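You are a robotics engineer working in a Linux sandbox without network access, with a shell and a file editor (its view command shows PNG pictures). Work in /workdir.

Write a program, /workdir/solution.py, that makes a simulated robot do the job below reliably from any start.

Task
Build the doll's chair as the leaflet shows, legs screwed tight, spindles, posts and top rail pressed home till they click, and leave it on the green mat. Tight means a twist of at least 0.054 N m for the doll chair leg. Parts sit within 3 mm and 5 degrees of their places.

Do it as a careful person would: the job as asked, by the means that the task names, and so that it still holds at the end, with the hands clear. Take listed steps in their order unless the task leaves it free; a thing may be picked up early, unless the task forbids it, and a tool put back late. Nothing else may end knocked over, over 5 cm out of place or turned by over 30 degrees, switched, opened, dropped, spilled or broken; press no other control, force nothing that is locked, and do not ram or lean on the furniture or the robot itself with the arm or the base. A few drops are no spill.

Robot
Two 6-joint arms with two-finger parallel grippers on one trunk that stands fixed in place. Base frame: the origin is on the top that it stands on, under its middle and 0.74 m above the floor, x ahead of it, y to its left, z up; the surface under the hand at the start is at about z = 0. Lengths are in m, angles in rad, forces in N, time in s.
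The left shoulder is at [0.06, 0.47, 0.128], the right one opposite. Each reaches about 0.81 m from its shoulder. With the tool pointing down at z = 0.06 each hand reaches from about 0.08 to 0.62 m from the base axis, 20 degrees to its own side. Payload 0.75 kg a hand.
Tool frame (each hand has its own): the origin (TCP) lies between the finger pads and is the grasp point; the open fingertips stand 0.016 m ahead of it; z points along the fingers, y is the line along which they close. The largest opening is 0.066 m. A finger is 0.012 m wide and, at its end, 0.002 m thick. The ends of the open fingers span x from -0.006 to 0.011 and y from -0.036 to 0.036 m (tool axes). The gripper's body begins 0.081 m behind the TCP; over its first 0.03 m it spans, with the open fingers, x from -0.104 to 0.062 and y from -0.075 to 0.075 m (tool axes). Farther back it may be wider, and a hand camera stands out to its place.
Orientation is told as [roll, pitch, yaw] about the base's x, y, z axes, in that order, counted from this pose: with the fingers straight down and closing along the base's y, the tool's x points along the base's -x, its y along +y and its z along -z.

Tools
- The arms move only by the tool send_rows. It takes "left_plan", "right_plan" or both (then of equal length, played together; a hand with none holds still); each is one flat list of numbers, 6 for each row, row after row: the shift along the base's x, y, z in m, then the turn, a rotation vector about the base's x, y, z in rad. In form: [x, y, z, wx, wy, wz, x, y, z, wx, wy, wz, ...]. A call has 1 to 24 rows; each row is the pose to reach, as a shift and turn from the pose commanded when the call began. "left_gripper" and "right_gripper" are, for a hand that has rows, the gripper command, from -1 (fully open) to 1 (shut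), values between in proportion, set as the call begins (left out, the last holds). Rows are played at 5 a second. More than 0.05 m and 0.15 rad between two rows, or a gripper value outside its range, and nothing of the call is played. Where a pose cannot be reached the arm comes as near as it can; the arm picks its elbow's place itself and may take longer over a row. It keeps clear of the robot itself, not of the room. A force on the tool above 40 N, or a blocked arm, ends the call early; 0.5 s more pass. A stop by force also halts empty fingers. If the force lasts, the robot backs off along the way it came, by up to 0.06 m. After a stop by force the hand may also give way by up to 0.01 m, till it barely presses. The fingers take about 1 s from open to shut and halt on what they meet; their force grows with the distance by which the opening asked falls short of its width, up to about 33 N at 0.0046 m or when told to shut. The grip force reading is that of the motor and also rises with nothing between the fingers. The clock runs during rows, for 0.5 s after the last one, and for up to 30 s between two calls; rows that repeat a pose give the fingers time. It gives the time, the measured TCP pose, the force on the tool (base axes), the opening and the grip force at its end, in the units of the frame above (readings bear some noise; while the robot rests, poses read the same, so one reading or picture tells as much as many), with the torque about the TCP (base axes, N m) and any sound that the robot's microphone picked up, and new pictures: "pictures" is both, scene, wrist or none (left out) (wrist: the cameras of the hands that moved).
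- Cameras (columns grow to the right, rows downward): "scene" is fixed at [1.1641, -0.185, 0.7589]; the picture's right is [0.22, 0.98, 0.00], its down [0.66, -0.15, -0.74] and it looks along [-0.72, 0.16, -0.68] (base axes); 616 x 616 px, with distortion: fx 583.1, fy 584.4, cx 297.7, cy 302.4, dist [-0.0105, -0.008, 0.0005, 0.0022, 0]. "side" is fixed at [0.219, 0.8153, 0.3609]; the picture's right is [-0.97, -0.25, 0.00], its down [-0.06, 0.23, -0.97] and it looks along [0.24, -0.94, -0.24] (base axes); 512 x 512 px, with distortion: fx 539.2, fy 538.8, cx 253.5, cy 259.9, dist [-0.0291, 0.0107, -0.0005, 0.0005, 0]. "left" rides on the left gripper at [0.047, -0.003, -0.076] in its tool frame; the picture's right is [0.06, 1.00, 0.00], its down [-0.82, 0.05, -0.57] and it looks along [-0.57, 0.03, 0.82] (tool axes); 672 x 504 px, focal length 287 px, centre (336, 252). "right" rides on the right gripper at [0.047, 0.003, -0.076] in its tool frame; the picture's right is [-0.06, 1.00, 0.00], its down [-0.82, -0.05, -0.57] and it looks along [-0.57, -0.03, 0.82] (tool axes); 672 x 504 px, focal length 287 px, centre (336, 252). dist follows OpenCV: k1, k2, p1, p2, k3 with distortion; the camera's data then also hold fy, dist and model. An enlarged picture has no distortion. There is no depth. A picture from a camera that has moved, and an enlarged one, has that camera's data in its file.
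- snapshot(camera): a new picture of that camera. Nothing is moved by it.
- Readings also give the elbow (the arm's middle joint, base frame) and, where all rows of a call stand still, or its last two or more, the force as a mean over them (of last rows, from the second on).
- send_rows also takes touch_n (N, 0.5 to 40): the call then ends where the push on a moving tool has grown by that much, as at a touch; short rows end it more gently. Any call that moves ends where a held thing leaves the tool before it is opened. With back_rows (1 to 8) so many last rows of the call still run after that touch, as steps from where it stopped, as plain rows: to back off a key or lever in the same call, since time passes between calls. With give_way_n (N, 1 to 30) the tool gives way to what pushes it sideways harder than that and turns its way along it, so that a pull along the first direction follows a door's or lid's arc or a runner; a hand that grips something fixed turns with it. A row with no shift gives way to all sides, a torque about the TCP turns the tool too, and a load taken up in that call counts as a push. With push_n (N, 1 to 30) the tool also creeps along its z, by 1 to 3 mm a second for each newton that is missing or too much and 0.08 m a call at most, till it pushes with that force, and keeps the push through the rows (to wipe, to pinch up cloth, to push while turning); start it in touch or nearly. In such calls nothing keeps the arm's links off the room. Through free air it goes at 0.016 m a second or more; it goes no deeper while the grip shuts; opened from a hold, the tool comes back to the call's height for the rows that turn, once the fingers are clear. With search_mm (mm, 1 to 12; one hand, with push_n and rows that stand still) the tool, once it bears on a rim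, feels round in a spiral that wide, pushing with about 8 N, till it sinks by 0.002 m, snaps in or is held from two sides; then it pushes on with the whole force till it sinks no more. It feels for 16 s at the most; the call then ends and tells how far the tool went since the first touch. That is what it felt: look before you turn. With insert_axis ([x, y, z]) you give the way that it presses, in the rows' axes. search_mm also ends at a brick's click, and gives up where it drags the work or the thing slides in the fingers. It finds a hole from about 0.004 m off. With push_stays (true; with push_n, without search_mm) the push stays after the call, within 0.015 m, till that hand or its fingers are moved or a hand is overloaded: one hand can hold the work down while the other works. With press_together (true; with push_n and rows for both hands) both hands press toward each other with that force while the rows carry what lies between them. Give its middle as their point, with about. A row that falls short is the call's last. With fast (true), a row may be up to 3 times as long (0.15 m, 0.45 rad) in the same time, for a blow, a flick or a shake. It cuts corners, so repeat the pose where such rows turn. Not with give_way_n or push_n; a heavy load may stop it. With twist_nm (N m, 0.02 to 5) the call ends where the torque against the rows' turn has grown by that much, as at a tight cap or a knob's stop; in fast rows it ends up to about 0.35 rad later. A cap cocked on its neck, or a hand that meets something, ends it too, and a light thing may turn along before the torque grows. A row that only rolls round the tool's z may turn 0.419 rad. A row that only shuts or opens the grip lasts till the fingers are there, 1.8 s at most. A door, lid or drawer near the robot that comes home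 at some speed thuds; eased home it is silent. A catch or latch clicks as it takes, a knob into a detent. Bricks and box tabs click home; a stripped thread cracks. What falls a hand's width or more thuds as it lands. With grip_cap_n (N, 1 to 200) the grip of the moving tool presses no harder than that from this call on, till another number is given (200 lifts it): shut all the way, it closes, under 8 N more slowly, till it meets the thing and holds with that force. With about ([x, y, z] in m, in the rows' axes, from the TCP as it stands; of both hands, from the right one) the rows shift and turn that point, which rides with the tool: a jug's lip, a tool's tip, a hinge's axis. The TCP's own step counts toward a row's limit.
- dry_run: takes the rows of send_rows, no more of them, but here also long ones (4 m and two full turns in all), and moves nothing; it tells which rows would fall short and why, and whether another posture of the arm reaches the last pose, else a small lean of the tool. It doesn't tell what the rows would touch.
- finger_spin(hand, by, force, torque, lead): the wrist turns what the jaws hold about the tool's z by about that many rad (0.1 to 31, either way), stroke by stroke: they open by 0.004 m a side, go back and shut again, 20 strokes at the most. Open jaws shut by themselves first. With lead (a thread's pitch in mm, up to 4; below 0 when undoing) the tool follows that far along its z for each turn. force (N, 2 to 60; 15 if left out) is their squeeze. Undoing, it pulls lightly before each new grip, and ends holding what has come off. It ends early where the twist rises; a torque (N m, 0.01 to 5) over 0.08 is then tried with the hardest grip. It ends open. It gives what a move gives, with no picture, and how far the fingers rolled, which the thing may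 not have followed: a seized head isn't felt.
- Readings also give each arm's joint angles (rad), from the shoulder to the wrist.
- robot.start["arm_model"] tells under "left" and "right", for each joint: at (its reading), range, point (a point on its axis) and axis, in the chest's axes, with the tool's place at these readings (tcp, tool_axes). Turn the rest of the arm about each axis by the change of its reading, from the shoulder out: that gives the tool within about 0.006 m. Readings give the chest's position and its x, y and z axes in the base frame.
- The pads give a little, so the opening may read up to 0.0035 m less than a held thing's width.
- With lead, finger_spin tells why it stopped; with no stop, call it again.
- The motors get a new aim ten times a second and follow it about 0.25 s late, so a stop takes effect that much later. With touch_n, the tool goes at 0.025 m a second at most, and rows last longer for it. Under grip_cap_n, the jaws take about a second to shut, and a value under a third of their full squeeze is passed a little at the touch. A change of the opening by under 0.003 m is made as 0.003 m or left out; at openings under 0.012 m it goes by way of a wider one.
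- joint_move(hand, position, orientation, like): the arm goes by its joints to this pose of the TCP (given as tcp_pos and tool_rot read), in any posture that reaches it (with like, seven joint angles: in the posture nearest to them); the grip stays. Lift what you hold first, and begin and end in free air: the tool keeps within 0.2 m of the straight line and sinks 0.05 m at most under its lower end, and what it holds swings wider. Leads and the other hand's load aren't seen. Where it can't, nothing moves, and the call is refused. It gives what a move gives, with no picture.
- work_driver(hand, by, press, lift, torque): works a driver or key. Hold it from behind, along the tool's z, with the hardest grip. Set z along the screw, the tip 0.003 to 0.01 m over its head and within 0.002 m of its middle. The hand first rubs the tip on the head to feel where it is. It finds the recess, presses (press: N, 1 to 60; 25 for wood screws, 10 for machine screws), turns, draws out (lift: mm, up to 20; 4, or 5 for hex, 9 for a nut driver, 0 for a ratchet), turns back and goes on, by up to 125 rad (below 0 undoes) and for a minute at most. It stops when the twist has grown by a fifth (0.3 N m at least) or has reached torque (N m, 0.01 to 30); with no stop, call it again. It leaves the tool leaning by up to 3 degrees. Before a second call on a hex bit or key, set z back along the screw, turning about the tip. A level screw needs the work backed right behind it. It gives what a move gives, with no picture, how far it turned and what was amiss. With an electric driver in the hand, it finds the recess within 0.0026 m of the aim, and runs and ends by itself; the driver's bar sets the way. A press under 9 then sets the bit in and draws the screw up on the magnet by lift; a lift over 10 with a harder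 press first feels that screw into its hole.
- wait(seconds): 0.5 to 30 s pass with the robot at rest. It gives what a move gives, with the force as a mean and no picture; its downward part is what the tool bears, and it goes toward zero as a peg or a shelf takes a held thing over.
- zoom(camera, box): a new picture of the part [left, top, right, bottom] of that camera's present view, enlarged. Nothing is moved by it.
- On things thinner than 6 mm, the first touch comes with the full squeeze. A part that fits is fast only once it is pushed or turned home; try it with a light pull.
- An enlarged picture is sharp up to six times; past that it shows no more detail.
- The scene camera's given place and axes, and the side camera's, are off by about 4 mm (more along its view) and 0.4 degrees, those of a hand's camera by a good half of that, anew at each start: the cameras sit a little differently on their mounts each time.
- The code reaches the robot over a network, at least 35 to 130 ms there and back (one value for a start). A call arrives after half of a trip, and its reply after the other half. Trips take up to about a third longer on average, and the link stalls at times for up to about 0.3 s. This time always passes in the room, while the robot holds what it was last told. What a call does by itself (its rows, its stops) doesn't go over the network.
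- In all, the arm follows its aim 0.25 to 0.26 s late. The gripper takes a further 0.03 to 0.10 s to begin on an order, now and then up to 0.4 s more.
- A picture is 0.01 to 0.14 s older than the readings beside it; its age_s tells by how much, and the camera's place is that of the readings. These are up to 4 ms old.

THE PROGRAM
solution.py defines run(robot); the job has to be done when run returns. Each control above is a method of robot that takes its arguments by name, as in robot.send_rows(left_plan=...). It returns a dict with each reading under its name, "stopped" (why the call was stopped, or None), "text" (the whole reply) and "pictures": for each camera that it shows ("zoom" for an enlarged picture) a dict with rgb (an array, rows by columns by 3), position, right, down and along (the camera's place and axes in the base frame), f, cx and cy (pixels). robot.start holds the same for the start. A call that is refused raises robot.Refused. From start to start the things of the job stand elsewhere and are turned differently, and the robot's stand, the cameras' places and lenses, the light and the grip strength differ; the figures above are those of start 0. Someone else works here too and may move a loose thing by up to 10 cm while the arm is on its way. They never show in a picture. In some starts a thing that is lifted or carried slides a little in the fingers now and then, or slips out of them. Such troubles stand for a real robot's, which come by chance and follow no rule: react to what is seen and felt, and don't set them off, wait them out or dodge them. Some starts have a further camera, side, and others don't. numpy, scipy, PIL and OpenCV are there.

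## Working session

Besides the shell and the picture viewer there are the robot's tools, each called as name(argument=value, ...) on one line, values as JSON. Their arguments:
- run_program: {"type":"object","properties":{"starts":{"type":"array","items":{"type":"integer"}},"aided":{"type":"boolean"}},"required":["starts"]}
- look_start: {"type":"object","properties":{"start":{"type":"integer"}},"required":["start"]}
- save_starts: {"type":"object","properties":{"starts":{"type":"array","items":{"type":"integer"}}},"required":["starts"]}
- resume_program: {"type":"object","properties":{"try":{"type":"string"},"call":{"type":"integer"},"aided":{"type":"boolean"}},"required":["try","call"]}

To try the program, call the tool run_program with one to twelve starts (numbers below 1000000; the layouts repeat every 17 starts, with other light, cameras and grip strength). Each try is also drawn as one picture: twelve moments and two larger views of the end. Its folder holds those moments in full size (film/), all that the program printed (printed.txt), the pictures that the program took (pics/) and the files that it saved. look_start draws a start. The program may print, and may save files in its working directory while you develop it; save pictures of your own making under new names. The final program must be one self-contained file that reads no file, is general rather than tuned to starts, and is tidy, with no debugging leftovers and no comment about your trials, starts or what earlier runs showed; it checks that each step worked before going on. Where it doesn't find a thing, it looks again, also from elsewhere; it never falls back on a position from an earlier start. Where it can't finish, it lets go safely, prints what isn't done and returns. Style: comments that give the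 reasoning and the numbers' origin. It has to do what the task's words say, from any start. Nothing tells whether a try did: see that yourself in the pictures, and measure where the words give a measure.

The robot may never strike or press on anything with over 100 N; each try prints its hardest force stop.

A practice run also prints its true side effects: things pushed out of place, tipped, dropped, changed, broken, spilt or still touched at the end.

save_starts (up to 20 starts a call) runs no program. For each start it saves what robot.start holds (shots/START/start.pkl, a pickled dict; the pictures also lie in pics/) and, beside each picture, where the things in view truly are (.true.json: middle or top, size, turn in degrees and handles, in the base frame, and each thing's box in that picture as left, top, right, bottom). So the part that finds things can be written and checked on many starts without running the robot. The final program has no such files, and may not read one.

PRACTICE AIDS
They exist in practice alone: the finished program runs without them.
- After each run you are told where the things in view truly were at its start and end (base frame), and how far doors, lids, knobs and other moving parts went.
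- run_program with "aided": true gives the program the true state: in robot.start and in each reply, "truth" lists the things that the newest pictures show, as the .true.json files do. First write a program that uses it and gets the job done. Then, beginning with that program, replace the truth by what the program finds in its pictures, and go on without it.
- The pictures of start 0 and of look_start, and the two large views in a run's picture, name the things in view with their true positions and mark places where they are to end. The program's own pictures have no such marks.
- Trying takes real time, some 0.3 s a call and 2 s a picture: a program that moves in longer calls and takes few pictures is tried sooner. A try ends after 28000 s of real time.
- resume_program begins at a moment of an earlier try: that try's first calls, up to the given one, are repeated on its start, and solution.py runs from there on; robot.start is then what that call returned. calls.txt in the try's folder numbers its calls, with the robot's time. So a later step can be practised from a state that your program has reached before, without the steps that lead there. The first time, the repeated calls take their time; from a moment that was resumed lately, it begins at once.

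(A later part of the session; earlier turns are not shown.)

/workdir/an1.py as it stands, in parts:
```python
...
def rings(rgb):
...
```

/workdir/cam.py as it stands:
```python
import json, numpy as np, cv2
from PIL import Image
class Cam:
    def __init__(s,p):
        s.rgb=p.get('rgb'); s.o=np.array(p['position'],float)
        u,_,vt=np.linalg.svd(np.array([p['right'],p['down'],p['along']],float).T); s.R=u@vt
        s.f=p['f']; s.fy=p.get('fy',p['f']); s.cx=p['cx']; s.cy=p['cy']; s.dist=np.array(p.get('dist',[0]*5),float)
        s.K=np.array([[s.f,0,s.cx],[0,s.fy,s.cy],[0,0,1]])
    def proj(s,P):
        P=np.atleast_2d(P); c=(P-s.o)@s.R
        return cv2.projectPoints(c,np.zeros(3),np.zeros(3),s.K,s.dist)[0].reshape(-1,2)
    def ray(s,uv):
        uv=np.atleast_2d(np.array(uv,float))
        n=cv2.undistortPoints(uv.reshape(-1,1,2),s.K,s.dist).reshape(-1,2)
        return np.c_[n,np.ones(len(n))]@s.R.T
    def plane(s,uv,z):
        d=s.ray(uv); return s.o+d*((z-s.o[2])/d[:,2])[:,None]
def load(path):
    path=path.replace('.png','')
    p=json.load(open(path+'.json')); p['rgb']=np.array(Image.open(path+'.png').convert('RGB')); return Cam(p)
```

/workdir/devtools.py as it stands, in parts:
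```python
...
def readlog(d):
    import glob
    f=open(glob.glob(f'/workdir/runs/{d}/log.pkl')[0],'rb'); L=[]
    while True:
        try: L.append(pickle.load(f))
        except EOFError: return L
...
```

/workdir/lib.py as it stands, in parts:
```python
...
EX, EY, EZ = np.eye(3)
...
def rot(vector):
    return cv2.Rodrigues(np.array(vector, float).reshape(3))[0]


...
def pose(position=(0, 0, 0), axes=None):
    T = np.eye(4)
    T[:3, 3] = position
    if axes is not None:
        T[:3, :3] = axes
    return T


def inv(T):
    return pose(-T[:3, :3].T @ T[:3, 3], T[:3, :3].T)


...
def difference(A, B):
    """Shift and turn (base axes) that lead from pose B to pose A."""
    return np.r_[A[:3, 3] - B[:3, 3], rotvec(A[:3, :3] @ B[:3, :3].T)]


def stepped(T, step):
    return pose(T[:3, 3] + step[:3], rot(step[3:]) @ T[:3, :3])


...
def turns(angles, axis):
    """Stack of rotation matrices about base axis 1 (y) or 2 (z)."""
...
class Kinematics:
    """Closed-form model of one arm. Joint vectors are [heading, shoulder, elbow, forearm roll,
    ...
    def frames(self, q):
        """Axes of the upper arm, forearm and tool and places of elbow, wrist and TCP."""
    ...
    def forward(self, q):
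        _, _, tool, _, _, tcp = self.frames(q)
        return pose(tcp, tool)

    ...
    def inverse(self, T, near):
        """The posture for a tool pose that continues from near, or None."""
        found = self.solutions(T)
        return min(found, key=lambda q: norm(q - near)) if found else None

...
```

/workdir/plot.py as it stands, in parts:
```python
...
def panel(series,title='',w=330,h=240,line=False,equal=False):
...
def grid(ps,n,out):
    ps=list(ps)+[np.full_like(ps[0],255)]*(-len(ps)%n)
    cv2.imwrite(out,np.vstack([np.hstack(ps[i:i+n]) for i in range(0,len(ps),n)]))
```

```bash
cd /workdir; cat src/c_move.py exp1.py an1.py devtools.py build.py
```

```text
class Arm(Kinematics):
    """Moves one arm. Poses here are those of the motors; see Hand for the true ones."""

    def __init__(self, cell, side):
        super().__init__(cell.robot.start, side)
        self.cell, self.side = cell, side
        self.load = np.zeros((0, 4))  # balls of what the hand holds (tool frame)
        self.read(cell.robot.start)
        self.aim = None               # commanded joints

    def read(self, reply):
        side = self.side
        if side + "_tcp_pos" not in reply:
            return
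        axes = Rotation.from_euler("xyz", reply[side + "_tool_rot"]).as_matrix() @ DOWN
        self.tcp = pose(reply[side + "_tcp_pos"], axes)
        self.q = np.array(reply[side + "_joint angles"])[JOINTS] * self.signs
        self.opening = reply[side + "_gripper_width"]
        self.squeeze = reply[side + "_grasp_force"]
        self.force = np.array(reply[side + "_contact_force"])

    def swing(self, q):
        """Go by the joints; this also fixes the commanded pose anew."""
        T = self.forward(q)
        like = np.insert(q * self.signs, 2, 0.0)
        self.cell.call("joint_move", hand=self.side, position=T[:3, 3].tolist(), like=like.tolist(),
                       orientation=Rotation.from_matrix(T[:3, :3] @ DOWN).as_euler("xyz").tolist())
        self.aim = np.array(q)

    def rows(self, postures, **options):
        """Play commanded postures as rows, one call for every 24."""
        for first in range(0, len(postures), 24):
            start, part = self.forward(self.aim), postures[first:first + 24]
            plan = np.concatenate([difference(self.forward(q), start) for q in part])
            reply = self.cell.call("send_rows", **{self.side + "_plan": plan.tolist()}, **options)
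            self.aim = np.array(part[-1])
            if reply["stopped"]:
                break
        return reply

    def spaced(self, corners, speed=1.0):
        """Postures along a path through corners, eased at both ends and inside a row's limits."""
        fine = np.vstack([np.linspace(a, b, 20, endpoint=False) for a, b in zip(corners, corners[1:])] + [corners[-1]])
        _, _, tool, _, _, tcp = self.frames(fine)
        cost = np.max([np.linalg.norm(np.diff(tcp, axis=0), axis=1) / 0.03,
                       np.linalg.norm(np.diff(tool, axis=0), axis=(1, 2)) / np.sqrt(2) / 0.095,
                       np.abs(np.diff(fine, axis=0)).max(1) / 0.12], axis=0)
        run = np.r_[0, np.cumsum(cost + 1e-9)]
        t = np.linspace(0, 1, int(np.ceil(run[-1] / speed)) + 1)[1:]
        at = (t - 0.45 * np.sin(2 * np.pi * t) / (2 * np.pi)) * run[-1]
        return list(np.stack([np.interp(at, run, fine[:, j]) for j in range(6)], axis=1))

    def clearance(self, q, obstacles, opening=None, load=None):
        """Least gap between the arm at postures q (..., 6) and the obstacles."""
        tool = hand_balls(self.opening if opening is None else opening)
        centres, radii = self.body(q, np.vstack([tool, self.load if load is None else load]))
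        return np.min([(distance(centres) - radii).min(-1) for distance in obstacles], axis=0)

    def as_obstacle(self):
        return balls(*self.body(self.q, np.vstack([hand_balls(self.opening), self.load])))

    def route(self, start, goal, obstacles, margin=0.03):
        """Corners of a joint path that keeps the margin, or as much of it as its ends have."""
        ends = self.clearance(np.array([start, goal]), obstacles)

        def free(a, b):
            q = np.linspace(a, b, int(np.abs(b - a).max() / 0.04) + 3)
            away = np.abs(q[:, None] - np.array([start, goal])).max(-1)
            needed = np.minimum(margin, (ends - 0.002 + 0.04 * away).min(-1))
            return np.all(self.clearance(q, obstacles) >= needed)

        if free(start, goal):
            return [start, goal]
        draw = np.random.default_rng(0)
        trees = [[([start], 0.0)], [([goal], 0.0)]]
        for spread in np.linspace(0.15, 1.0, 500):
            via = start + (goal - start) * draw.uniform(-0.1, 1.1, 6) + spread * draw.normal(size=6) * [0.4, 0.5, 0.5, 0.5, 0.5, 0.5]
            via = np.clip(via, self.low, self.high)
            via[4] = np.sign(goal[4]) * max(abs(via[4]), 0.3)
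            if self.clearance(via, obstacles) < margin:
                continue
            joined = []
            for tree in trees:
                for path, cost in sorted(tree, key=lambda b: b[1] + norm(b[0][-1] - via))[:3]:
                    if free(path[-1], via):
                        tree.append((path + [via], cost + norm(path[-1] - via)))
                        joined.append(path + [via])
                        break
            if len(joined) == 2:
                return joined[0] + joined[1][-2::-1]
        raise Trouble(f"no free way for the {self.side} arm")

import sys; sys.path.insert(0,'/workdir')
from devtools import *
class Cell:
    def __init__(s,robot):
        s.robot=robot; s.arms={h:Arm(s,h) for h in ('left','right')}
    def call(s,name,**k):
        r=getattr(s.robot,name)(**k)
        for a in s.arms.values(): a.read(r)
        return r
def run(robot):
    robot=Rec(robot); cell=Cell(robot); T=robot.start['truth']
    seat=truth_pose([t for t in T if 'seat' in t['name']][0]); O=truth_obst(T)
    ins=apply(seat,[[.058,-.05,-.011],[-.058,-.05,-.011],[.052,.038,-.011],[-.052,.038,-.011]])
    L,R=cell.arms['left'],cell.arms['right']
    park={'left':np.array([0,-0.3,1.7,0,1.2,0]),'right':np.array([0,-0.3,1.7,0,1.2,0])}
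    def go(a,q):
        o=O+[(L if a is R else R).as_obstacle()]
        r=a.rows(a.spaced(a.route(a.aim,q,o,0.04)))
        if r['stopped']: print(r['stopped'])
    for a in (L,R): a.swing(a.inverse(shifted(a.tcp,[0,0,0.02]),a.q))
    for a in (L,R): go(a,park[a.side])
    rng=np.random.default_rng(int(seat[0,3]*1e4))
    for a in (R,L):
        Q=[]
        while len(Q)<22:
            h=heading(seat[:3,3]-a.shoulder)
            tilt=rng.uniform(0,1.2) if len(Q)%3 else rng.uniform(0,0.2)
            Rm=tool_axes(h+rng.uniform(-1,1),tilt,rng.uniform(-3,3))
            d=Rm@unit([rng.uniform(-0.45,-0.2),rng.uniform(-0.25,0.25),1])
            p=seat[:3,3]-d*rng.uniform(0.2,0.36)-Rm@[0.047,0,-0.076]
            S=a.solutions(pose(p,Rm))
            if not S or not a.allowed(S[0]) or S[0][4]<0.35 or abs(S[0][3])>1.6 or a.clearance(S[0],O)<0.045: continue
            cam=apply(inv(pose(p,Rm)),ins)-[0.047,0,-0.076]
            ang=np.degrees(np.arctan2(-cam[:,0],cam[:,2]))
            if ang.min()<0 or ang.max()>25 or d[2]>-0.5: 
                if rng.uniform()<1 and (ang.min()<0 or ang.max()>28 or d[2]>-0.5): continue
            Q.append(S[0])
        Q.sort(key=lambda q:q[5])
        for i,q in enumerate(Q):
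            go(a,q)
            steps=[np.zeros(6)]
            if i%7==3: steps+=[s*np.array([1,1,1,1,1,1])*0.045 for s in (1,-1)]+[np.zeros(6)]
            for k,d in enumerate(steps):
                prev=a.aim
                r=a.rows(a.spaced([a.aim,q+d],0.5)+[q+d])
                cm=a.tcp@pose([0.047,0,-0.076],np.array([[0,1,0],[-0.82,0,-0.57],[-0.57,0,0.82]]).T)
                c=apply(inv(cm),ins); uv=c[:,:2]/c[:,2:]*287+[336,252]
                lo=np.clip(uv.min(0)-45,0,[672,504]); hi=np.clip(uv.max(0)+45,0,[672,504])
                robot.note('sample',dict(side=a.side,aim=a.aim,q=a.q,tcp=a.tcp,k=k,ins=ins))
                robot.zoom(camera=a.side,box=[int(x) for x in (*lo,*hi)])
        go(a,park[a.side])
from devtools import *
from cam import Cam
from scipy.optimize import least_squares, linear_sum_assignment
np.set_printoptions(precision=1,suppress=True,linewidth=200)
def rings(rgb):
    f=cv2.GaussianBlur(rgb.astype(np.float32),(0,0),0.7)
    y=f[...,0]+f[...,1]-0.9*f[...,2]
    top=y-cv2.morphologyEx(y,cv2.MORPH_OPEN,np.ones((25,25),np.uint8))
    m=((top>35)&(f[...,0]>f[...,1]*0.95)).astype(np.uint8)
    out=[]
    for c in cv2.findContours(m,cv2.RETR_EXTERNAL,cv2.CHAIN_APPROX_NONE)[0]:
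        if len(c)<40 or len(c)>300: continue
        e=cv2.fitEllipse(c); a=np.pi*e[1][0]*e[1][1]/4
        if abs(cv2.contourArea(c)/a-1)>0.04 or e[1][0]<0.35*e[1][1]: continue
        # subpixel
        t=np.linspace(0,2*np.pi,48,endpoint=False); A=rot(EZ*np.radians(e[2]))[:2,:2]
        P=(np.c_[np.cos(t)*e[1][0]/2,np.sin(t)*e[1][1]/2])@A.T+e[0]; N=unit(np.c_[np.cos(t)/e[1][0],np.sin(t)/e[1][1]]@A.T)
        s=np.arange(-3,3.01,0.25); G=(P[:,None]+N[:,None]*s[:,None]).astype(np.float32)
        v=cv2.remap(y,G[...,0],G[...,1],cv2.INTER_LINEAR); g=np.maximum(v[:,:-1]-v[:,1:],0)**2
        off=(g*(s[1:]+s[:-1])/2).sum(1)/(g.sum(1)+1e-9)
        e=cv2.fitEllipse((P+N*off[:,None]).astype(np.float32))
        out.append((*e[0],max(e[1])))
    return np.array(out)
if __name__=='__main__':
  data=[]
  for s in (0,2,3):
    L=readlog(f'008_start{s}'); st=L[0][2]
    seat=truth_pose([t for t in st['truth'] if 'seat' in t['name']][0])
    for i,(n,k,r,_) in enumerate(L):
        if n!='sample': continue
        c=Cam(L[i+1][2]['pictures']['zoom']); D=rings(c.rgb)
        if len(D)<4: continue
        pr=c.proj(k['ins']); best=None
        for a in range(4):
          for b in range(len(D)):
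            C=np.linalg.norm((pr+D[b,:2]-pr[a])[:,None]-D[None,:,:2],axis=2); ii,jj=linear_sum_assignment(C)
            if best is None or C[ii,jj].sum()<best[0]: best=(C[ii,jj].sum(),jj)
        if best[0]>120: continue
        data.append(dict(s=s,seat=seat,cam=c,uv=D[best[1],:2]+0.5,dia=D[best[1],2],**k)); c.rgb=None
  print(len(data))
  def pnp(d,P):
    W=apply(d['seat'],P); c=d['cam']
    def res(x):
        T=stepped(pose(c.o,c.R),x); p=apply(inv(T),W); return (p[:,:2]/p[:,2:]*c.f+[c.cx,c.cy]-d['uv']).ravel()
    r=least_squares(res,np.zeros(6),method='lm'); return r.x,r.fun
  mk=lambda g:np.array([[.058,-.05,-.011],[-.058,-.05,-.011],[g[0],g[1],-.011],[-g[0],g[1],-.011]])
  r=least_squares(lambda g:np.concatenate([pnp(d,mk(g))[1] for d in data[::3]]),[.052,.038],diff_step=1e-3,loss='soft_l1',f_scale=0.3)
  print(r.x*1e3,np.median(np.abs(r.fun)))
  for d in data:
    d['x'],f=pnp(d,mk(r.x)); d['rms']=np.sqrt(np.mean(f**2))
    T=stepped(pose(d['cam'].o,d['cam'].R),d['x']); d['true']=T; d['size']=d['dia']*apply(inv(T),apply(d['seat'],mk(r.x)))[:,2]/d['cam'].f
  print('ring',np.median([d['size'] for d in data])*1e3)
  pickle.dump(data,open('an1.pkl','wb'))
  for d in data:
    if d['s']!=0: continue
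    Tt=d['true']@inv(pose(d['cam'].o,d['cam'].R))@d['tcp']; e=difference(Tt,d['tcp'])
    print(d['side'][0],d['k'],np.degrees(d['q']).round(),'lag',(d['q']-d['aim'])*1e3,'err',e[:3]*1e3,np.degrees(e[3:]),round(d['rms'],2))
import pickle, time, numpy as np
from lib import *
class Rec:
    """robot wrapper that logs every call"""
    def __init__(s,robot):
        s.r=robot; s.start=robot.start; s.Refused=robot.Refused
        s.f=open('log.pkl','wb'); pickle.dump(('start',{},robot.start,0),s.f); s.n=0; s.truth=robot.start.get('truth')
    def __getattr__(s,name):
        def f(**k):
            t=time.time(); s.n+=1
            r=getattr(s.r,name)(**k)
            if r.get('truth'): s.truth=r['truth']
            pickle.dump((name,k,r,time.time()-t),s.f); s.f.flush()
            return r
        return f
    def note(s,name,data): pickle.dump((name,data,{},0),s.f); s.f.flush()
def readlog(d):
    import glob
    f=open(glob.glob(f'/workdir/runs/{d}/log.pkl')[0],'rb'); L=[]
    while True:
        try: L.append(pickle.load(f))
        except EOFError: return L
def truth_pose(t):
    R=rot(EZ*np.radians(t['yaw']))
    if t.get('tilt',0)>90: R=R@rot(EX*np.pi)
    return pose(t.get('centre',t.get('top')),R)
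LEAF={1:([0.15,-0.25],135),6:([0.19,-0.29],140)}
def leaflet_obst(c,yaw):
    T=pose([c[0],c[1],0],rot(EZ*np.radians(yaw)))  # front is -y
    a=np.arctan2(0.265,0.134)
    return [block(T@pose([0,-0.0965+0.067,0.1325],rot(EX*a)),[0.42,0.297,0.006]),block(T@pose([0,0,0.06]),[0.42,0.07,0.12])]
def truth_obst(truth):
    O=[lambda p:p[...,2]-0.005, capsule([0,0,0],[0,0,1.1],0.045)]
    for t in truth:
        if t['name']=='leaflet': O+=leaflet_obst(t['centre'],t['yaw'])
        elif 'centre' in t: O.append(block(truth_pose(t),t['size']))
    return O
import sys,glob
files=sorted(glob.glob('/workdir/src/[a-y]_*.py'))
extra=sys.argv[1:]
txt=''.join(open(f).read() for f in files+extra)
open('/workdir/solution.py','w').write(txt)
open('/workdir/lib.py','w').write(''.join(open(f).read() for f in files))
```

```bash
cd /workdir; sed -i 's/if abs(cv2.contourArea(c)\/a-1)>0.04/if a<20 or abs(cv2.contourArea(c)\/a-1)>0.04/' an1.py; time python3 an1.py; cat cam.py plot.py mont.py
```

```text
116
[52. 38.] 0.010016192056099271
ring 14.42206181914627
r 0 [  76.   -2.  108.  -47.   56. -130.] lag [-0.7  5.4 -0.1  4.8  2.2  5.6] err [  3.2 -12.8  -7.5] [ 1.1  3.7 -2.8] 0.0
r 0 [ 43.  11.  82.  -1.  78. -88.] lag [-3.5 26.5  2.7  2.1  4.  -6.8] err [-2.7 -5.6 -1.4] [ 2.6  3.2 -1.5] 0.01
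r 0 [ 23.  23.  83.  33.  67. -87.] lag [ 2.   7.5  5.3 -9.6  2.7 -0. ] err [ 2.1 -3.5  4.8] [ 3.6  2.4 -1.8] 0.08
r 1 [ 25.  26.  85.  36.  69. -84.] lag [-1.   5.5  1.3 -5.6 -4.3 -1. ] err [ 2.2 -3.1  6. ] [ 3.3  2.5 -2.1] 0.14
r 2 [ 20.  22.  81.  31.  64. -89.] lag [ 5.  31.5 17.3 -6.6  3.7  7. ] err [ 2.2 -3.5  3.9] [ 3.9  2.4 -1.5] 0.45
r 3 [ 23.  23.  83.  33.  66. -87.] lag [-2.   3.5  4.3 -7.6 -3.3 -3. ] err [ 2.  -3.7  5.1] [ 3.6  2.4 -1.8] 0.12
r 0 [ 35. -10. 122.  28.  38.  -7.] lag [  7.3  21.2   3.4 -10.2   0.    4.1] err [ 0.8 -3.7  1.4] [ 3.1  3.  -2.1] 0.05
r 0 [49. 27. 59. -3. 92. 12.] lag [ 0.   4.2 17.6 -0.5 -3.1 -5.6] err [-4.7 -5.7 -1.5] [ 2.   3.3 -1.1] 0.01
r 0 [38. 18. 77.  3. 79. 13.] lag [-0.6 35.5 -1.8 -2.7  8.4 -2.1] err [-3.9 -3.5 -0.4] [ 2.7  3.1 -1.6] 0.03
r 0 [55. 13. 76. -1. 84. 14.] lag [-2.3 28.2 14.6  2.8  0.2 -2.2] err [-5.4 -6.1 -1. ] [ 1.7  3.6 -1.3] 0.01
r 0 [ 45.  28.  42.  -0. 111.  19.] lag [  2.2  -3.   30.3  -3.7 -12.5  -2.7] err [-4.5 -5.7 -0.5] [ 2.   3.1 -0. ] 0.02
r 1 [ 48.  32.  43.   2. 114.  21.] lag [-2.8 10.   1.3 -3.7  1.5 -7.7] err [-4.6 -6.3  0.4] [ 1.9  3.2 -0.2] 0.02
r 2 [ 43.  27.  39.  -3. 108.  17.] lag [ 1.2 23.  21.3  3.3 -4.5  0.3] err [-4.2 -5.6 -1.5] [2.2 3.  0.2] 0.0
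r 3 [ 45.  29.  40.  -1. 111.  19.] lag [ 0.2  9.  -4.7 -6.7  1.5 -6.7] err [-4.1 -6.  -0.9] [2.  3.1 0.1] 0.01
r 0 [ 54.  12.  85. -19.  75.  30.] lag [ 0.4 26.9  1.9  3.9  3.8 -6.9] err [-4.2 -7.9 -5.8] [ 1.9  3.4 -2.1] 0.02
r 0 [ 49.  28.  50.  -0. 100.  34.] lag [  1.5  -2.6  30.6  -3.9 -12.8  -4.3] err [-4.6 -5.  -0.7] [ 1.9  3.4 -0.5] 0.01
r 0 [ 54.  19.  68. -11.  89.  41.] lag [ 1.7 31.1  1.9  6.9  3.8 -5.4] err [-4.9 -6.  -3.6] [ 1.8  3.5 -1.3] 0.01
r 0 [54. 11. 75. -7. 87. 75.] lag [ 1.8 26.9  2.6 -0.  -0.2 -2.1] err [-5.  -4.6 -2.7] [ 1.8  3.7 -1.2] 0.01
r 0 [ 67.   7.  83. -18.  76. 102.] lag [-2.6 27.  -1.8 11.6  4.4 -6.7] err [-3.8 -7.1 -5.6] [ 1.2  3.9 -1.6] 0.01
r 0 [ 50.  30.  38.  -1. 110. 110.] lag [  2.2  -3.1  32.3  -7.9 -13.2  -5.5] err [-3.4 -4.7 -1. ] [1.7 3.3 0.1] 0.0
r 2 [ 48.  29.  35.  -3. 108. 108.] lag [ 3.2 26.9 30.3  0.1 -1.2  2.5] err [-3.3 -5.1 -1.5] [2.1 3.2 0.3] 0.01
r 3 [ 50.  30.  37.  -0. 111. 110.] lag [-3.8  0.9 11.3 -2.9 -8.2 -2.5] err [-3.3 -6.  -0.8] [2.  3.3 0.2] 0.01
r 0 [ 71.   1.  97. -24.  67. 148.] lag [-3.6 23.8  1.1  7.9  1.2 -8.7] err [-2.1 -8.7 -6.2] [ 0.9  3.9 -2.2] 0.01
r 0 [ 59. -15. 112. -27.  45. 163.] lag [ 4.1 19.8  3.8 -5.6  5.4  3.6] err [ 1.6 -7.9 -5.4] [ 2.   3.9 -2. ] 0.01
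l 0 [ -62.   38.   38.   13.   77. -143.] lag [ -3.3   5.5  22.2  -2.9 -10.   -2.8] err [ 2.1  5.3 -2. ] [ 3.4 -0.3 -1.9] 0.0
l 0 [ -52.   24.   64.  -11.   69. -120.] lag [-2.1 34.8  3.5  5.2  6.3 -4.8] err [ 1.   4.2 -2.7] [ 2.5 -0.4 -3.1] 0.02
l 0 [ -24.   55.   38.  -63.   89. -112.] lag [ 0.4  8.7 10.8  9.   1.2  2.1] err [-3.4  3.  -3.9] [-0.  -1.8 -3.3] 0.02
l 0 [-54.  30.  52.  -5.  73. -99.] lag [ 2.5 33.3  8.1 -7.2 -1.2 -2.4] err [ 2.   4.1 -2.3] [ 2.9 -0.3 -2.8] 0.01
l 2 [ -57.   28.   49.   -7.   71. -101.] lag [ 1.5 37.3  8.1 -0.2  5.8  0.6] err [ 2.5  4.  -3.7] [ 3.  -0.8 -2.7] 0.01
l 3 [-54.  28.  52.  -5.  73. -98.] lag [ 0.5  5.3  5.1 -9.2 -3.2  1.6] err [ 2.2  4.2 -2.4] [ 3.  -0.4 -2.7] 0.01
l 0 [-69.  30.  62.  20.  71. -91.] lag [ 0.8  3.9 11.4 -6.  -3.6 -2.5] err [4.2 3.7 0.5] [ 3.7 -0.2 -1.9] 0.03
l 2 [-67.  18.  78.  17.  57. -45.] lag [ 3.9 33.7 10.2 -5.9  7.   4.1] err [ 3.5  2.3 -0.9] [ 3.9 -0.8 -1.8] 0.01
l 0 [-65.  26.  69.  19.  67. -23.] lag [ 3.7 38.4 -5.3 -9.6 12.5  5.7] err [2.7 2.3 0.1] [ 3.9 -0.3 -1.8] 0.04
l 0 [-42.  30.  50. -17.  81.  88.] lag [ 0.1 36.8 -4.   2.7  7.8  0.1] err [-2.3  2.4 -2. ] [ 2.4 -0.6 -3. ] 0.03
l 0 [-41.  41.  39. -27.  77. 123.] lag [-2.7  4.6 20.1 12.1 -1.2 -4.3] err [-2.5  3.2 -3.3] [ 2.  -1.2 -3. ] 0.01
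l 0 [-32.  33.  73. -46.  62. 145.] lag [-1.  34.3  7.5  7.4 -0.7  4.1] err [-5.7  0.9 -1.9] [ 0.8 -1.3 -3.6] 0.12
import json, numpy as np, cv2
from PIL import Image
class Cam:
    def __init__(s,p):
        s.rgb=p.get('rgb'); s.o=np.array(p['position'],float)
        u,_,vt=np.linalg.svd(np.array([p['right'],p['down'],p['along']],float).T); s.R=u@vt
        s.f=p['f']; s.fy=p.get('fy',p['f']); s.cx=p['cx']; s.cy=p['cy']; s.dist=np.array(p.get('dist',[0]*5),float)
        s.K=np.array([[s.f,0,s.cx],[0,s.fy,s.cy],[0,0,1]])
    def proj(s,P):
        P=np.atleast_2d(P); c=(P-s.o)@s.R
        return cv2.projectPoints(c,np.zeros(3),np.zeros(3),s.K,s.dist)[0].reshape(-1,2)
    def ray(s,uv):
        uv=np.atleast_2d(np.array(uv,float))
        n=cv2.undistortPoints(uv.reshape(-1,1,2),s.K,s.dist).reshape(-1,2)
        return np.c_[n,np.ones(len(n))]@s.R.T
    def plane(s,uv,z):
        d=s.ray(uv); return s.o+d*((z-s.o[2])/d[:,2])[:,None]
def load(path):
    path=path.replace('.png','')
    p=json.load(open(path+'.json')); p['rgb']=np.array(Image.open(path+'.png').convert('RGB')); return Cam(p)
import numpy as np, cv2
COL=[(200,0,0),(0,0,200),(0,140,0),(200,0,200),(0,160,160),(0,0,0)]
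def panel(series,title='',w=330,h=240,line=False,equal=False):
    im=np.full((h,w,3),255,np.uint8)
    X=np.concatenate([np.asarray(s[0],float) for s in series]);Y=np.concatenate([np.asarray(s[1],float) for s in series])
    x0,x1,y0,y1=X.min(),X.max()+1e-9,Y.min(),Y.max()+1e-9
    sx,sy=(w-20)/(x1-x0),(h-40)/(y1-y0)
    if equal: sx=sy=min(sx,sy)
    for k,(x,y) in enumerate(series):
        P=np.c_[10+(np.asarray(x)-x0)*sx,h-20-(np.asarray(y)-y0)*sy].astype(np.int32)
        if line: cv2.polylines(im,[P],False,COL[k%6],1,cv2.LINE_AA)
        for p in P: cv2.circle(im,tuple(int(a) for a in p),1,COL[k%6],-1)
    cv2.putText(im,f'{title} y {y0:.3g}..{y1:.3g}',(3,12),0,0.4,(0,0,0),1,cv2.LINE_AA)
    cv2.putText(im,f'x {x0:.3g}..{x1:.3g}',(3,h-4),0,0.4,(0,0,0),1,cv2.LINE_AA)
    cv2.rectangle(im,(0,0),(w-1,h-1),(180,180,180))
    return im
def grid(ps,n,out):
    ps=list(ps)+[np.full_like(ps[0],255)]*(-len(ps)%n)
    cv2.imwrite(out,np.vstack([np.hstack(ps[i:i+n]) for i in range(0,len(ps),n)]))
import sys
from PIL import Image, ImageDraw
def mont(files,out,n=3,scale=1.0,label=True):
    ims=[Image.open(f).convert('RGB') for f in files]
    w=max(i.width for i in ims); h=max(i.height for i in ims)
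    w=int(w*scale);h=int(h*scale)
    W=Image.new('RGB',(w*n,h*((len(ims)+n-1)//n)))
    for k,(i,f) in enumerate(zip(ims,files)):
        i=i.resize((int(i.width*scale),int(i.height*scale)),Image.LANCZOS)
        if label: ImageDraw.Draw(i).text((3,3),'/'.join(f.split('/')[-3:]),fill=(255,0,255))
        W.paste(i,((k%n)*w,(k//n)*h))
    W.save(out)
if __name__=='__main__':
    mont(sys.argv[4:],sys.argv[1],int(sys.argv[2]),float(sys.argv[3]))
real	0m2.489s
user	0m2.163s
sys	0m0.500s
```

View /workdir/start0/pics/000_scene.png

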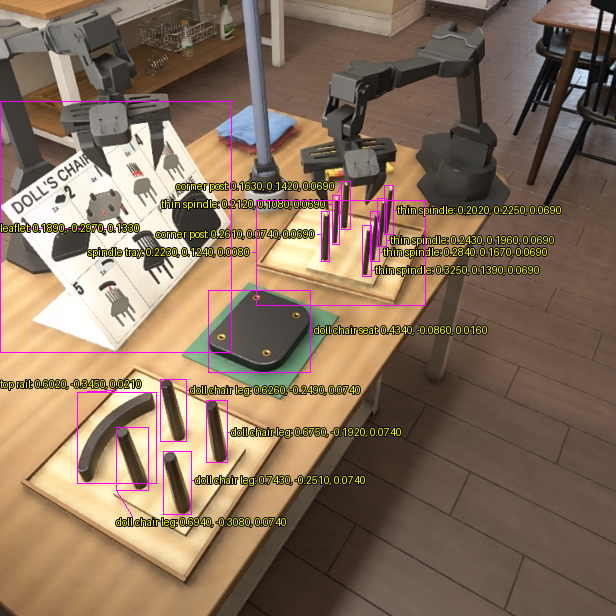

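```bash
cd /workdir; cat > an2.py <<'E'
from devtools import *
from scipy.optimize import least_squares
from cam import Cam
np.set_printoptions(precision=1,suppress=True,linewidth=200)
data=pickle.load(open('an1.pkl','rb'))
def axes_pts(K,q):
    upper,fore,tool,elbow,wrist,tcp=K.frames(q)
    w=fore@turns(q[3],2)
    return [(EZ,K.shoulder),(upper[:,1],K.shoulder),(fore[:,1],elbow),(fore[:,2],wrist),(w[:,1],wrist),(tool[:,2],tcp)]
def grav(K,q):
    upper,fore,tool,elbow,wrist,tcp=K.frames(q)
    # rough masses
    M=[(1,0.8,K.shoulder+(elbow-K.shoulder)*0.7),(2,0.32,elbow+fore[:,2]*0.1),(3,0.41,elbow+fore[:,2]*0.25),(4,0.12,wrist+tool[:,2]*0.04),(5,0.6,wrist+tool[:,2]*0.095)]
    A=axes_pts(K,q); t=np.zeros(6)
    for j in range(6):
        for l,m,c in M:
            if l>=j: t[j]+=A[j][0]@np.cross(c-A[j][1],[0,0,-9.81*m])
    return t
if __name__=='__main__':
  for s in (0,2,3):
    st=readlog(f'008_start{s}')[0][2]
    for side in ('right','left'):
        K=Kinematics(st,side)
        D=[d for d in data if d['s']==s and d['side']==side and d['rms']<0.1]
        for d in D: d['tau']=grav(K,d['q']); d['mount']=inv(d['tcp'])@pose(d['cam'].o,d['cam'].R)
        def res(x,mode):
            out=[]
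            for d in D:
                dq=x[:6].copy()
                if mode>=1: dq[1:3]+=x[12:14]*d['tau'][1:3]
                if mode>=2: dq[3:5]+=x[14:16]*d['tau'][3:5]
                T=stepped(d['tcp'],difference(K.forward(d['q']+dq),K.forward(d['q'])))@d['mount']@stepped(np.eye(4),x[6:12])
                if mode>=3: T=pose(K.shoulder)@stepped(np.eye(4),x[16:22])@pose(-K.shoulder)@T
                e=difference(d['true']@inv(d['mount']),T@inv(d['mount']))
                out.append(np.r_[e[:3]*1e3,e[3:]*300])
            return np.r_[np.concatenate(out),x[:6]/0.05*0.3,x[6:9]/0.002*0.3,x[9:12]/0.005*0.3,x[12:16]/0.02*0.3,x[16:19]/0.002*0.3,x[19:22]/0.01*.3]
        for mode in range(4):
            r=least_squares(res,np.zeros(22),args=(mode,),loss='soft_l1',f_scale=0.5)
            f=r.fun[:len(D)*6].reshape(-1,6)
            print(s,side,len(D),mode,'rms',np.sqrt((f**2).mean(0)).round(2).tolist(),'off',r.x[:6]*1e3,'cam',r.x[6:12]*1e3,'flex',r.x[12:16]*1e3,r.x[16:]*1e3 if mode==3 else '')
E
time python3 an2.py
```

```text
0 right 21 0 rms [0.76, 0.72, 0.98, 1.33, 1.11, 0.86] off [-30.1 -14.8  13.7  69.5  12.8  -5.4] cam [-0.2 -2.8  2.4  1.5 -1.  -0.7] flex [0. 0. 0. 0.] 
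0 right 21 1 rms [0.85, 0.59, 0.31, 0.82, 1.42, 0.98] off [-30.2 -27.8  30.5  69.8  10.4  -5.3] cam [-0.2 -2.8  2.3  1.2 -1.2 -0.9] flex [ 1.7 -4.   0.   0. ] 
0 right 21 2 rms [0.82, 0.56, 0.32, 0.81, 1.52, 0.9] off [-30.1 -28.2  25.4  69.3  11.6  -5.5] cam [-0.2 -2.8  2.4  1.  -0.9 -0.6] flex [ 1.8 -2.6  5.7 -8.4] 
0 right 21 3 rms [0.16, 0.29, 0.15, 0.29, 0.16, 0.14] off [-11.9   2.8  -5.7  66.5  18.1  11.6] cam [ 0.6 -2.2  0.8  0.2 -1.6 -1.2] flex [ 0.2  1.1  2.7 -3.1] [ 4.2 -7.5 -1.8  8.  -3.5 -0.5]
0 left 11 0 rms [0.52, 1.33, 0.86, 0.61, 0.4, 1.23] off [ -0.5  19.9 -30.4  18.3  48.8  49.1] cam [-1.3  2.  -0.6  5.   3.   2.8] flex [0. 0. 0. 0.] 
0 left 11 1 rms [0.58, 1.41, 0.39, 0.66, 0.4, 1.18] off [ -0.6  36.  -25.2  18.2  48.3  48.8] cam [-1.2  2.5 -1.1  4.8  2.9  2.7] flex [-2.  -1.6  0.   0. ] 
0 left 11 2 rms [0.48, 1.2, 0.41, 0.86, 0.61, 0.8] off [-0.8 37.  18.7 18.9 43.3 48.4] cam [-1.2  2.2 -0.8  5.3  2.5  2.4] flex [ -2.2 -13.6  -6.6  23.7] 
0 left 11 3 rms [0.1, 0.1, 0.11, 0.11, 0.1, 0.06] off [ 2.6  6.1  9.8 15.8 38.2 52.8] cam [-0.7  2.5 -0.3  4.5  2.5  2.6] flex [-0.4 -3.7  4.3  4.8] [ 0.9 -4.7  0.6  1.7 -0.1  0.2]
2 right 20 0 rms [0.43, 0.75, 1.01, 0.58, 0.52, 0.25] off [-10.9   9.8 -12.4  14.8  16.5  35.9] cam [ 1.4 -1.4 -0.4 -1.   0.2 -0.3] flex [0. 0. 0. 0.] 
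2 right 20 1 rms [0.41, 0.84, 0.41, 0.84, 0.44, 0.27] off [-11.2  17.3 -14.1  15.1  16.8  35.4] cam [ 1.6 -1.4 -0.5 -1.4 -0.1 -0.5] flex [-1.1  0.4  0.   0. ] 
2 right 20 2 rms [0.37, 0.85, 0.41, 0.75, 0.44, 0.31] off [-11.1  16.7 -31.8  14.9  17.4  35.5] cam [ 1.6 -1.3 -0.7 -1.1 -0.1 -0.4] flex [ -1.    5.6  -6.6 -15.7] 
2 right 20 3 rms [0.13, 0.14, 0.17, 0.18, 0.18, 0.06] off [-2.4 -2.4 -3.1 12.8 18.2 43.5] cam [ 1.7 -1.6 -0.9 -1.1 -1.1 -0.7] flex [ 0.1  0.5 -0.9 -5.3] [ 5.3  0.4 -2.2  1.9  0.6 -0. ]
2 left 15 0 rms [1.42, 1.73, 1.27, 0.63, 0.85, 1.02] off [ -1.9  26.1 -28.9  50.7  48.2 -47.7] cam [-0.2  0.1  0.9 -6.3  3.   1. ] flex [0. 0. 0. 0.] 
2 left 15 1 rms [1.37, 1.72, 0.71, 0.79, 0.73, 1.15] off [ -1.8  41.6 -37.1  50.5  49.4 -47.8] cam [-0.2  0.   1.1 -5.8  2.7  0.9] flex [-2.1  1.9  0.   0. ] 
2 left 15 2 rms [1.19, 1.66, 0.69, 0.96, 0.77, 1.11] off [ -1.6  42.7 -38.5  50.5  49.2 -47.4] cam [-0.3  0.1  1.  -6.1  2.4  0.6] flex [-2.2  2.3 -8.6 -1.4] 
2 left 15 3 rms [0.45, 0.44, 0.54, 0.3, 0.19, 0.36] off [-11.    1.9  -2.6  52.1  41.4 -57.5] cam [-1.3 -1.5  2.5 -6.   3.3  1.9] flex [-0.7  0.2 -8.5 -2.1] [ 7.1 -1.2  1.7  9.8  6.4 -0.8]
3 right 21 0 rms [0.3, 0.24, 0.76, 0.47, 0.31, 0.36] off [ 20.6  10.7 -10.9 -43.8  -3.4  73. ] cam [-0.5 -0.3  4.7  1.8  0.1  1.6] flex [0. 0. 0. 0.] 
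3 right 21 1 rms [0.3, 0.25, 0.64, 0.48, 0.34, 0.36] off [ 20.6  15.6 -18.3 -43.7  -3.   73. ] cam [-0.5 -0.4  4.8  2.1 -0.   1.4] flex [-0.7  2.   0.   0. ] 
3 right 21 2 rms [0.3, 0.24, 0.65, 0.38, 0.36, 0.41] off [ 20.4  16.  -17.4 -43.2  -3.7  73.1] cam [-0.5 -0.2  4.5  1.9 -0.2  1.3] flex [-0.7  2.  -5.2 -1.8] 
3 right 21 3 rms [0.14, 0.18, 0.14, 0.18, 0.12, 0.09] off [ 16.2   8.8  -5.  -37.1  -3.7  70.7] cam [-0.7 -0.2  4.1  2.4  0.   1.2] flex [ 0.3 -0.2  2.4  0.5] [ 0.9  1.3 -1.8  0.5 -8.7  0.8]
3 left 17 0 rms [0.61, 1.05, 1.34, 0.55, 0.93, 0.3] off [-21.2  -9.5   6.7  48.2 -19.3   4.4] cam [ 0.7 -1.5 -1.2  3.6 -2.3 -1.2] flex [0. 0. 0. 0.] 
3 left 17 1 rms [0.62, 0.99, 1.27, 0.61, 0.96, 0.33] off [-21.2 -13.4  22.5  48.3 -19.7   4.4] cam [ 0.6 -1.3 -1.3  3.4 -2.5 -1.3] flex [ 0.5 -4.3  0.   0. ] 
3 left 17 2 rms [0.66, 0.76, 1.2, 0.52, 0.2, 0.29] off [-20.4 -17.4  23.6  45.9 -18.3   5.8] cam [ 0.5 -1.8 -0.4  2.3 -0.9 -0.6] flex [ 0.7 -4.3 21.1 -0.6] 
3 left 17 3 rms [0.14, 0.14, 0.11, 0.08, 0.1, 0.12] off [-13.5 -13.6  -0.6  53.9 -17.8  14.3] cam [ 1.  -1.1 -2.   2.6 -0.3 -0.4] flex [ 0.1 -0.9  2.7  2.3] [-6.1 -2.1  0.1  3.8 15.7 -0.3]
real	0m33.451s
user	0m33.529s
sys	0m0.104s
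```

```bash
cd /workdir; cat > an3.py <<'E'
from an2 import *
import sys
names=['off','cam','flex','shift','tilt','len','back','gain']
sz=dict(off=6,cam=6,flex=4,shift=3,tilt=2,len=3,back=6,gain=6)
sig=dict(off=0.05,cam=np.r_[[.002]*3,[.004]*3],flex=0.01,shift=0.006,tilt=0.01,len=0.004,back=0.003,gain=0.01)
def fit(K,D,use):
    Q=np.array([d['q'] for d in D]); tau=np.array([d['tau'] for d in D]); lag=np.array([d['q']-d['aim'] for d in D]); lag=np.tanh((lag-[0,.02,.009,0,0,0])/[.002,.008,.005,.003,.003,.003])
    F0=np.array([K.forward(q) for q in Q]); TC=np.array([d['tcp'] for d in D]); Mt=D[0]['mount']
    fix=np.linalg.inv(F0)@TC
    W=np.array([d['true'] for d in D])@inv(Mt)
    base=(K.upper,K.fore,K.hand)
    def unpack(x):
        p={n:np.zeros(sz[n]) for n in names}; i=0
        for n in use: p[n]=x[i:i+sz[n]]*sig[n]; i+=sz[n]
        return p
    def res(x):
        p=unpack(x)
        q=Q+p['off']+lag*p['back']+(Q-Q.mean(0))*p['gain']; q[:,1:5]+=tau[:,1:5]*p['flex']
        K.upper,K.fore,K.hand=np.add(base,p['len'])
        _,_,R,_,_,t=K.frames(q); K.upper,K.fore,K.hand=base
        T=np.tile(np.eye(4),(len(q),1,1)); T[:,:3,:3]=R; T[:,:3,3]=t
        T=pose(K.shoulder+p['shift'],rot([*p['tilt'],0]))@pose(-K.shoulder)@T@fix@Mt@stepped(np.eye(4),p['cam'])@inv(Mt)
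        e=np.c_[(W[:,:3,3]-T[:,:3,3])*1e3,Rotation.from_matrix(W[:,:3,:3]@T[:,:3,:3].transpose(0,2,1)).as_rotvec()*300]
        return np.r_[e.ravel(),x*0.15]
    r=least_squares(res,np.zeros(sum(sz[n] for n in use)),loss='soft_l1',f_scale=0.3)
    f=r.fun[:len(D)*6].reshape(-1,6)
    return np.sqrt((f**2).mean()),np.median(np.abs(f))*1.48,unpack(r.x)
sets=[]
for s in (0,2,3):
    st=readlog(f'008_start{s}')[0][2]
    for side in ('right','left'):
        K=Kinematics(st,side)
        D=[d for d in data if d['s']==s and d['side']==side and d['rms']<0.06]
        for d in D: d['tau']=grav(K,d['q']); d['mount']=inv(d['tcp'])@pose(d['cam'].o,d['cam'].R)
        sets.append((K,D))
for use in (['off','cam'],['off','cam','shift'],['off','cam','len'],['off','cam','gain'],['off','cam','shift','flex'],['off','cam','shift','tilt'],['off','cam','shift','len'],['off','cam','shift','back'],['off','cam','shift','gain'],['off','cam','shift','flex','tilt'],names):
    R=[fit(K,D,use) for K,D in sets]
    print(use,[(round(r[0],2),round(r[1],2)) for r in R])
    if use in (['off','cam','shift','flex','tilt'],['off','cam','shift']):
        for r in R: print('   ',*[f'{n} {r[2][n]*1e3}' for n in use])
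E
time python3 an3.py | sed 's/np.float64//g'
```

```text
['off', 'cam'] [((0.86), (0.71)), ((0.74), (0.54)), ((0.65), (0.49)), ((1.13), (0.96)), ((0.43), (0.4)), ((0.85), (0.61))]
['off', 'cam', 'shift'] [((0.3), (0.22)), ((0.18), (0.15)), ((0.19), (0.16)), ((0.42), (0.29)), ((0.3), (0.22)), ((0.74), (0.59))]
    off [-12.5  -1.2  -3.8  67.   18.1  11.6] cam [ 0.6 -1.9  1.2  1.3 -3.2 -1.4] shift [ 4.  -8.  -0.6]
    off [ 2.8  4.  -4.4 15.9 39.3 53.9] cam [-0.6  2.  -0.9  3.3  2.5  2.6] shift [ 0.8 -4.1  0.2]
    off [-0.9 -3.1 -1.  15.4 18.5 44.1] cam [ 2.1 -2.4 -0.2  0.8 -1.8 -0.7] shift [ 6.3 -0.2 -1.8]
    off [-11.8   3.7   3.   51.   41.3 -55.9] cam [-1.2 -2.8  3.  -4.3  3.   1.6] shift [ 7.3 -1.3  1.6]
    off [ 15.    2.5  -4.8 -44.   -1.7  68.5] cam [-0.6  0.2  3.7  2.1 -1.6 -0.7] shift [-0.5  3.8 -3.1]
    off [-16.9  -0.6  -6.6  46.9 -17.1   7. ] cam [ 1.5 -0.3 -1.2  2.4 -2.  -1.2] shift [-2.6  0.5 -0.3]
['off', 'cam', 'len'] [((0.75), (0.5)), ((0.27), (0.21)), ((0.4), (0.3)), ((0.69), (0.5)), ((0.37), (0.33)), ((0.75), (0.51))]
['off', 'cam', 'gain'] [((0.74), (0.42)), ((0.63), (0.41)), ((0.4), (0.32)), ((0.98), (0.62)), ((0.32), (0.26)), ((0.68), (0.49))]
['off', 'cam', 'shift', 'flex'] [((0.28), (0.25)), ((0.14), (0.13)), ((0.16), (0.17)), ((0.39), (0.23)), ((0.28), (0.25)), ((0.61), (0.33))]
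['off', 'cam', 'shift', 'tilt'] [((0.25), (0.22)), ((0.14), (0.13)), ((0.18), (0.14)), ((0.38), (0.21)), ((0.18), (0.16)), ((0.15), (0.13))]
['off', 'cam', 'shift', 'len'] [((0.3), (0.23)), ((0.18), (0.14)), ((0.18), (0.16)), ((0.35), (0.31)), ((0.3), (0.22)), ((0.74), (0.53))]
['off', 'cam', 'shift', 'back'] [((0.29), (0.22)), ((0.15), (0.13)), ((0.17), (0.16)), ((0.41), (0.23)), ((0.29), (0.21)), ((0.65), (0.51))]
['off', 'cam', 'shift', 'gain'] [((0.28), (0.24)), ((0.13), (0.12)), ((0.17), (0.16)), ((0.37), (0.25)), ((0.26), (0.23)), ((0.58), (0.38))]
['off', 'cam', 'shift', 'flex', 'tilt'] [((0.24), (0.22)), ((0.13), (0.14)), ((0.15), (0.15)), ((0.36), (0.2)), ((0.17), (0.15)), ((0.14), (0.12))]
    off [-12.5   3.4  -2.2  66.1  18.6  12. ] cam [ 0.6 -2.1  1.4  0.8 -3.8 -2.5] shift [ 4.3 -7.1 -1.1] flex [ 0.3  0.3  3.3 -3.5] tilt [ 8.8 -5.1]
    off [ 2.4  2.8 -4.4 15.6 38.3 53.5] cam [-0.6  1.8 -0.7  3.   2.8  2.7] shift [ 0.8 -3.4  0.9] flex [-0.1 -0.4  0.9  3.7] tilt [3.1 1.7]
    off [-0.  -6.8  9.1 13.  18.1 44.6] cam [ 2.  -2.2 -0.5  0.8 -1.7 -0.7] shift [ 6.2  0.1 -2.1] flex [ 0.3 -2.6 -3.7 -2.2] tilt [0.6 2.7]
    off [-12.4   1.8  -0.4  50.9  41.3 -56.6] cam [-1.2 -2.6  2.7 -4.7  3.3  1.8] shift [ 7.2 -0.5  2.3] flex [-0.6  0.1 -4.3 -1.5] tilt [8.7 5.1]
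    off [ 16.4   7.2   0.3 -39.   -3.3  70.7] cam [-0.5 -0.3  4.5  2.4 -1.5 -0.2] shift [ 0.8  2.  -1.3] flex [ 0.3 -1.5  3.7 -2.1] tilt [ 0.1 -7.5]
    off [-13.1 -15.2  -8.6  54.  -17.9  13.4] cam [ 1.4 -0.6 -1.7  1.2 -0.  -0.1] shift [-5.8 -2.5 -0.2] flex [ 0.1  1.3  1.  -1.1] tilt [ 4.2 16.3]
['off', 'cam', 'flex', 'shift', 'tilt', 'len', 'back', 'gain'] [((0.23), (0.2)), ((0.12), (0.11)), ((0.14), (0.13)), ((0.29), (0.2)), ((0.16), (0.16)), ((0.12), (0.11))]
real	0m5.309s
user	0m5.366s
sys	0m0.095s
```

```bash
cd /workdir
cat > an4.py <<'E'
from an2 import *
from plot import *
S=[]
for s in (0,2,3):
    L=readlog(f'008_start{s}'); st=L[0][2]; K={h:Kinematics(st,h) for h in('left','right')}
    prev={}
    for i,(n,k,r,_) in enumerate(L):
        if n!='sample': continue
        a=K[k['side']]; 
        qi=a.inverse(k['tcp'],k['q'])
        if k['k']>0: S.append((s,k['side'],k['q'],k['q']-k['aim'],grav(a,k['q']),np.sign(k['aim']-prev[k['side']]),qi-k['q']))
        else: S.append((s,k['side'],k['q'],k['q']-k['aim'],grav(a,k['q']),np.zeros(6),qi-k['q']))
        prev[k['side']]=k['aim']
lag=np.array([x[3] for x in S]); tau=np.array([x[4] for x in S]); sg=np.array([x[5] for x in S]); st=np.array([x[0] for x in S])
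print(np.std([x[6] for x in S],0)*1e3,np.mean([x[6] for x in S],0)*1e3)
ps=[]
for j in range(6):
    x=tau[:,j] if 0<j<5 else np.array([x[2][j] for x in S])
    ps.append(panel([(x[sg[:,j]==v],lag[sg[:,j]==v,j]*1e3) for v in (1,-1,0)],f'j{j}',w=400,h=300))
grid(ps,3,'view/a.png')
E
rm -f view/a.png; python3 an4.py
```

```text
[0.7 1.4 2.6 1.1 1.9 1.3] [-0.2  0.  -0.3  0.   0.1 -0.2]
```

View /workdir/view/a.png

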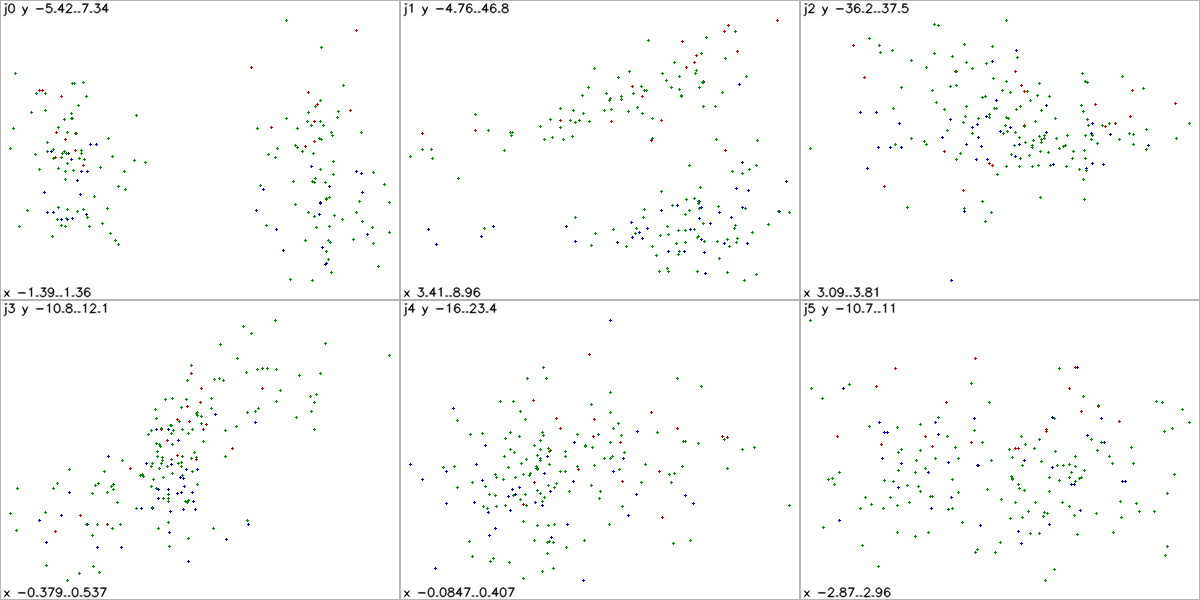

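```bash
cd /workdir; sed -e 's/fix=np.linalg.inv(F0)@TC/fix=np.linalg.inv(F0)@TC if USE else np.eye(4)/' -e '/^for use in/,$d' an3.py > /tmp/an3b.py; cat >> /tmp/an3b.py <<'E'
for USE in (1,0):
    R=[fit(K,D,['off','cam','shift','tilt']) for K,D in sets]
    print(USE,[(round(r[0],2),round(r[1],2)) for r in R])
for s in (0,2,3):
    L=readlog(f'008_start{s}')
    P={}
    for n,k,r,_ in L:
        for t in r.get('truth') or []:
            P.setdefault(t['name'],set()).add(tuple(t.get('centre',t.get('top'))))
    print(s,{k:len(v) for k,v in P.items()})
print(L[0][2]['truth'][:3]); print(L[8][2]['text'])
E
PYTHONPATH=. python3 /tmp/an3b.py | sed 's/np.float64//g'
```

```text
Traceback (most recent call last):
  File "/tmp/an3b.py", line 1, in <module>
    from an2 import *
  File "/workdir/an2.py", line 1, in <module>
    from devtools import *
  File "/workdir/devtools.py", line 2, in <module>
    from lib import *
  File "/workdir/lib.py", line 1, in <module>
    import cv2
ModuleNotFoundError: No module named 'cv2'
```

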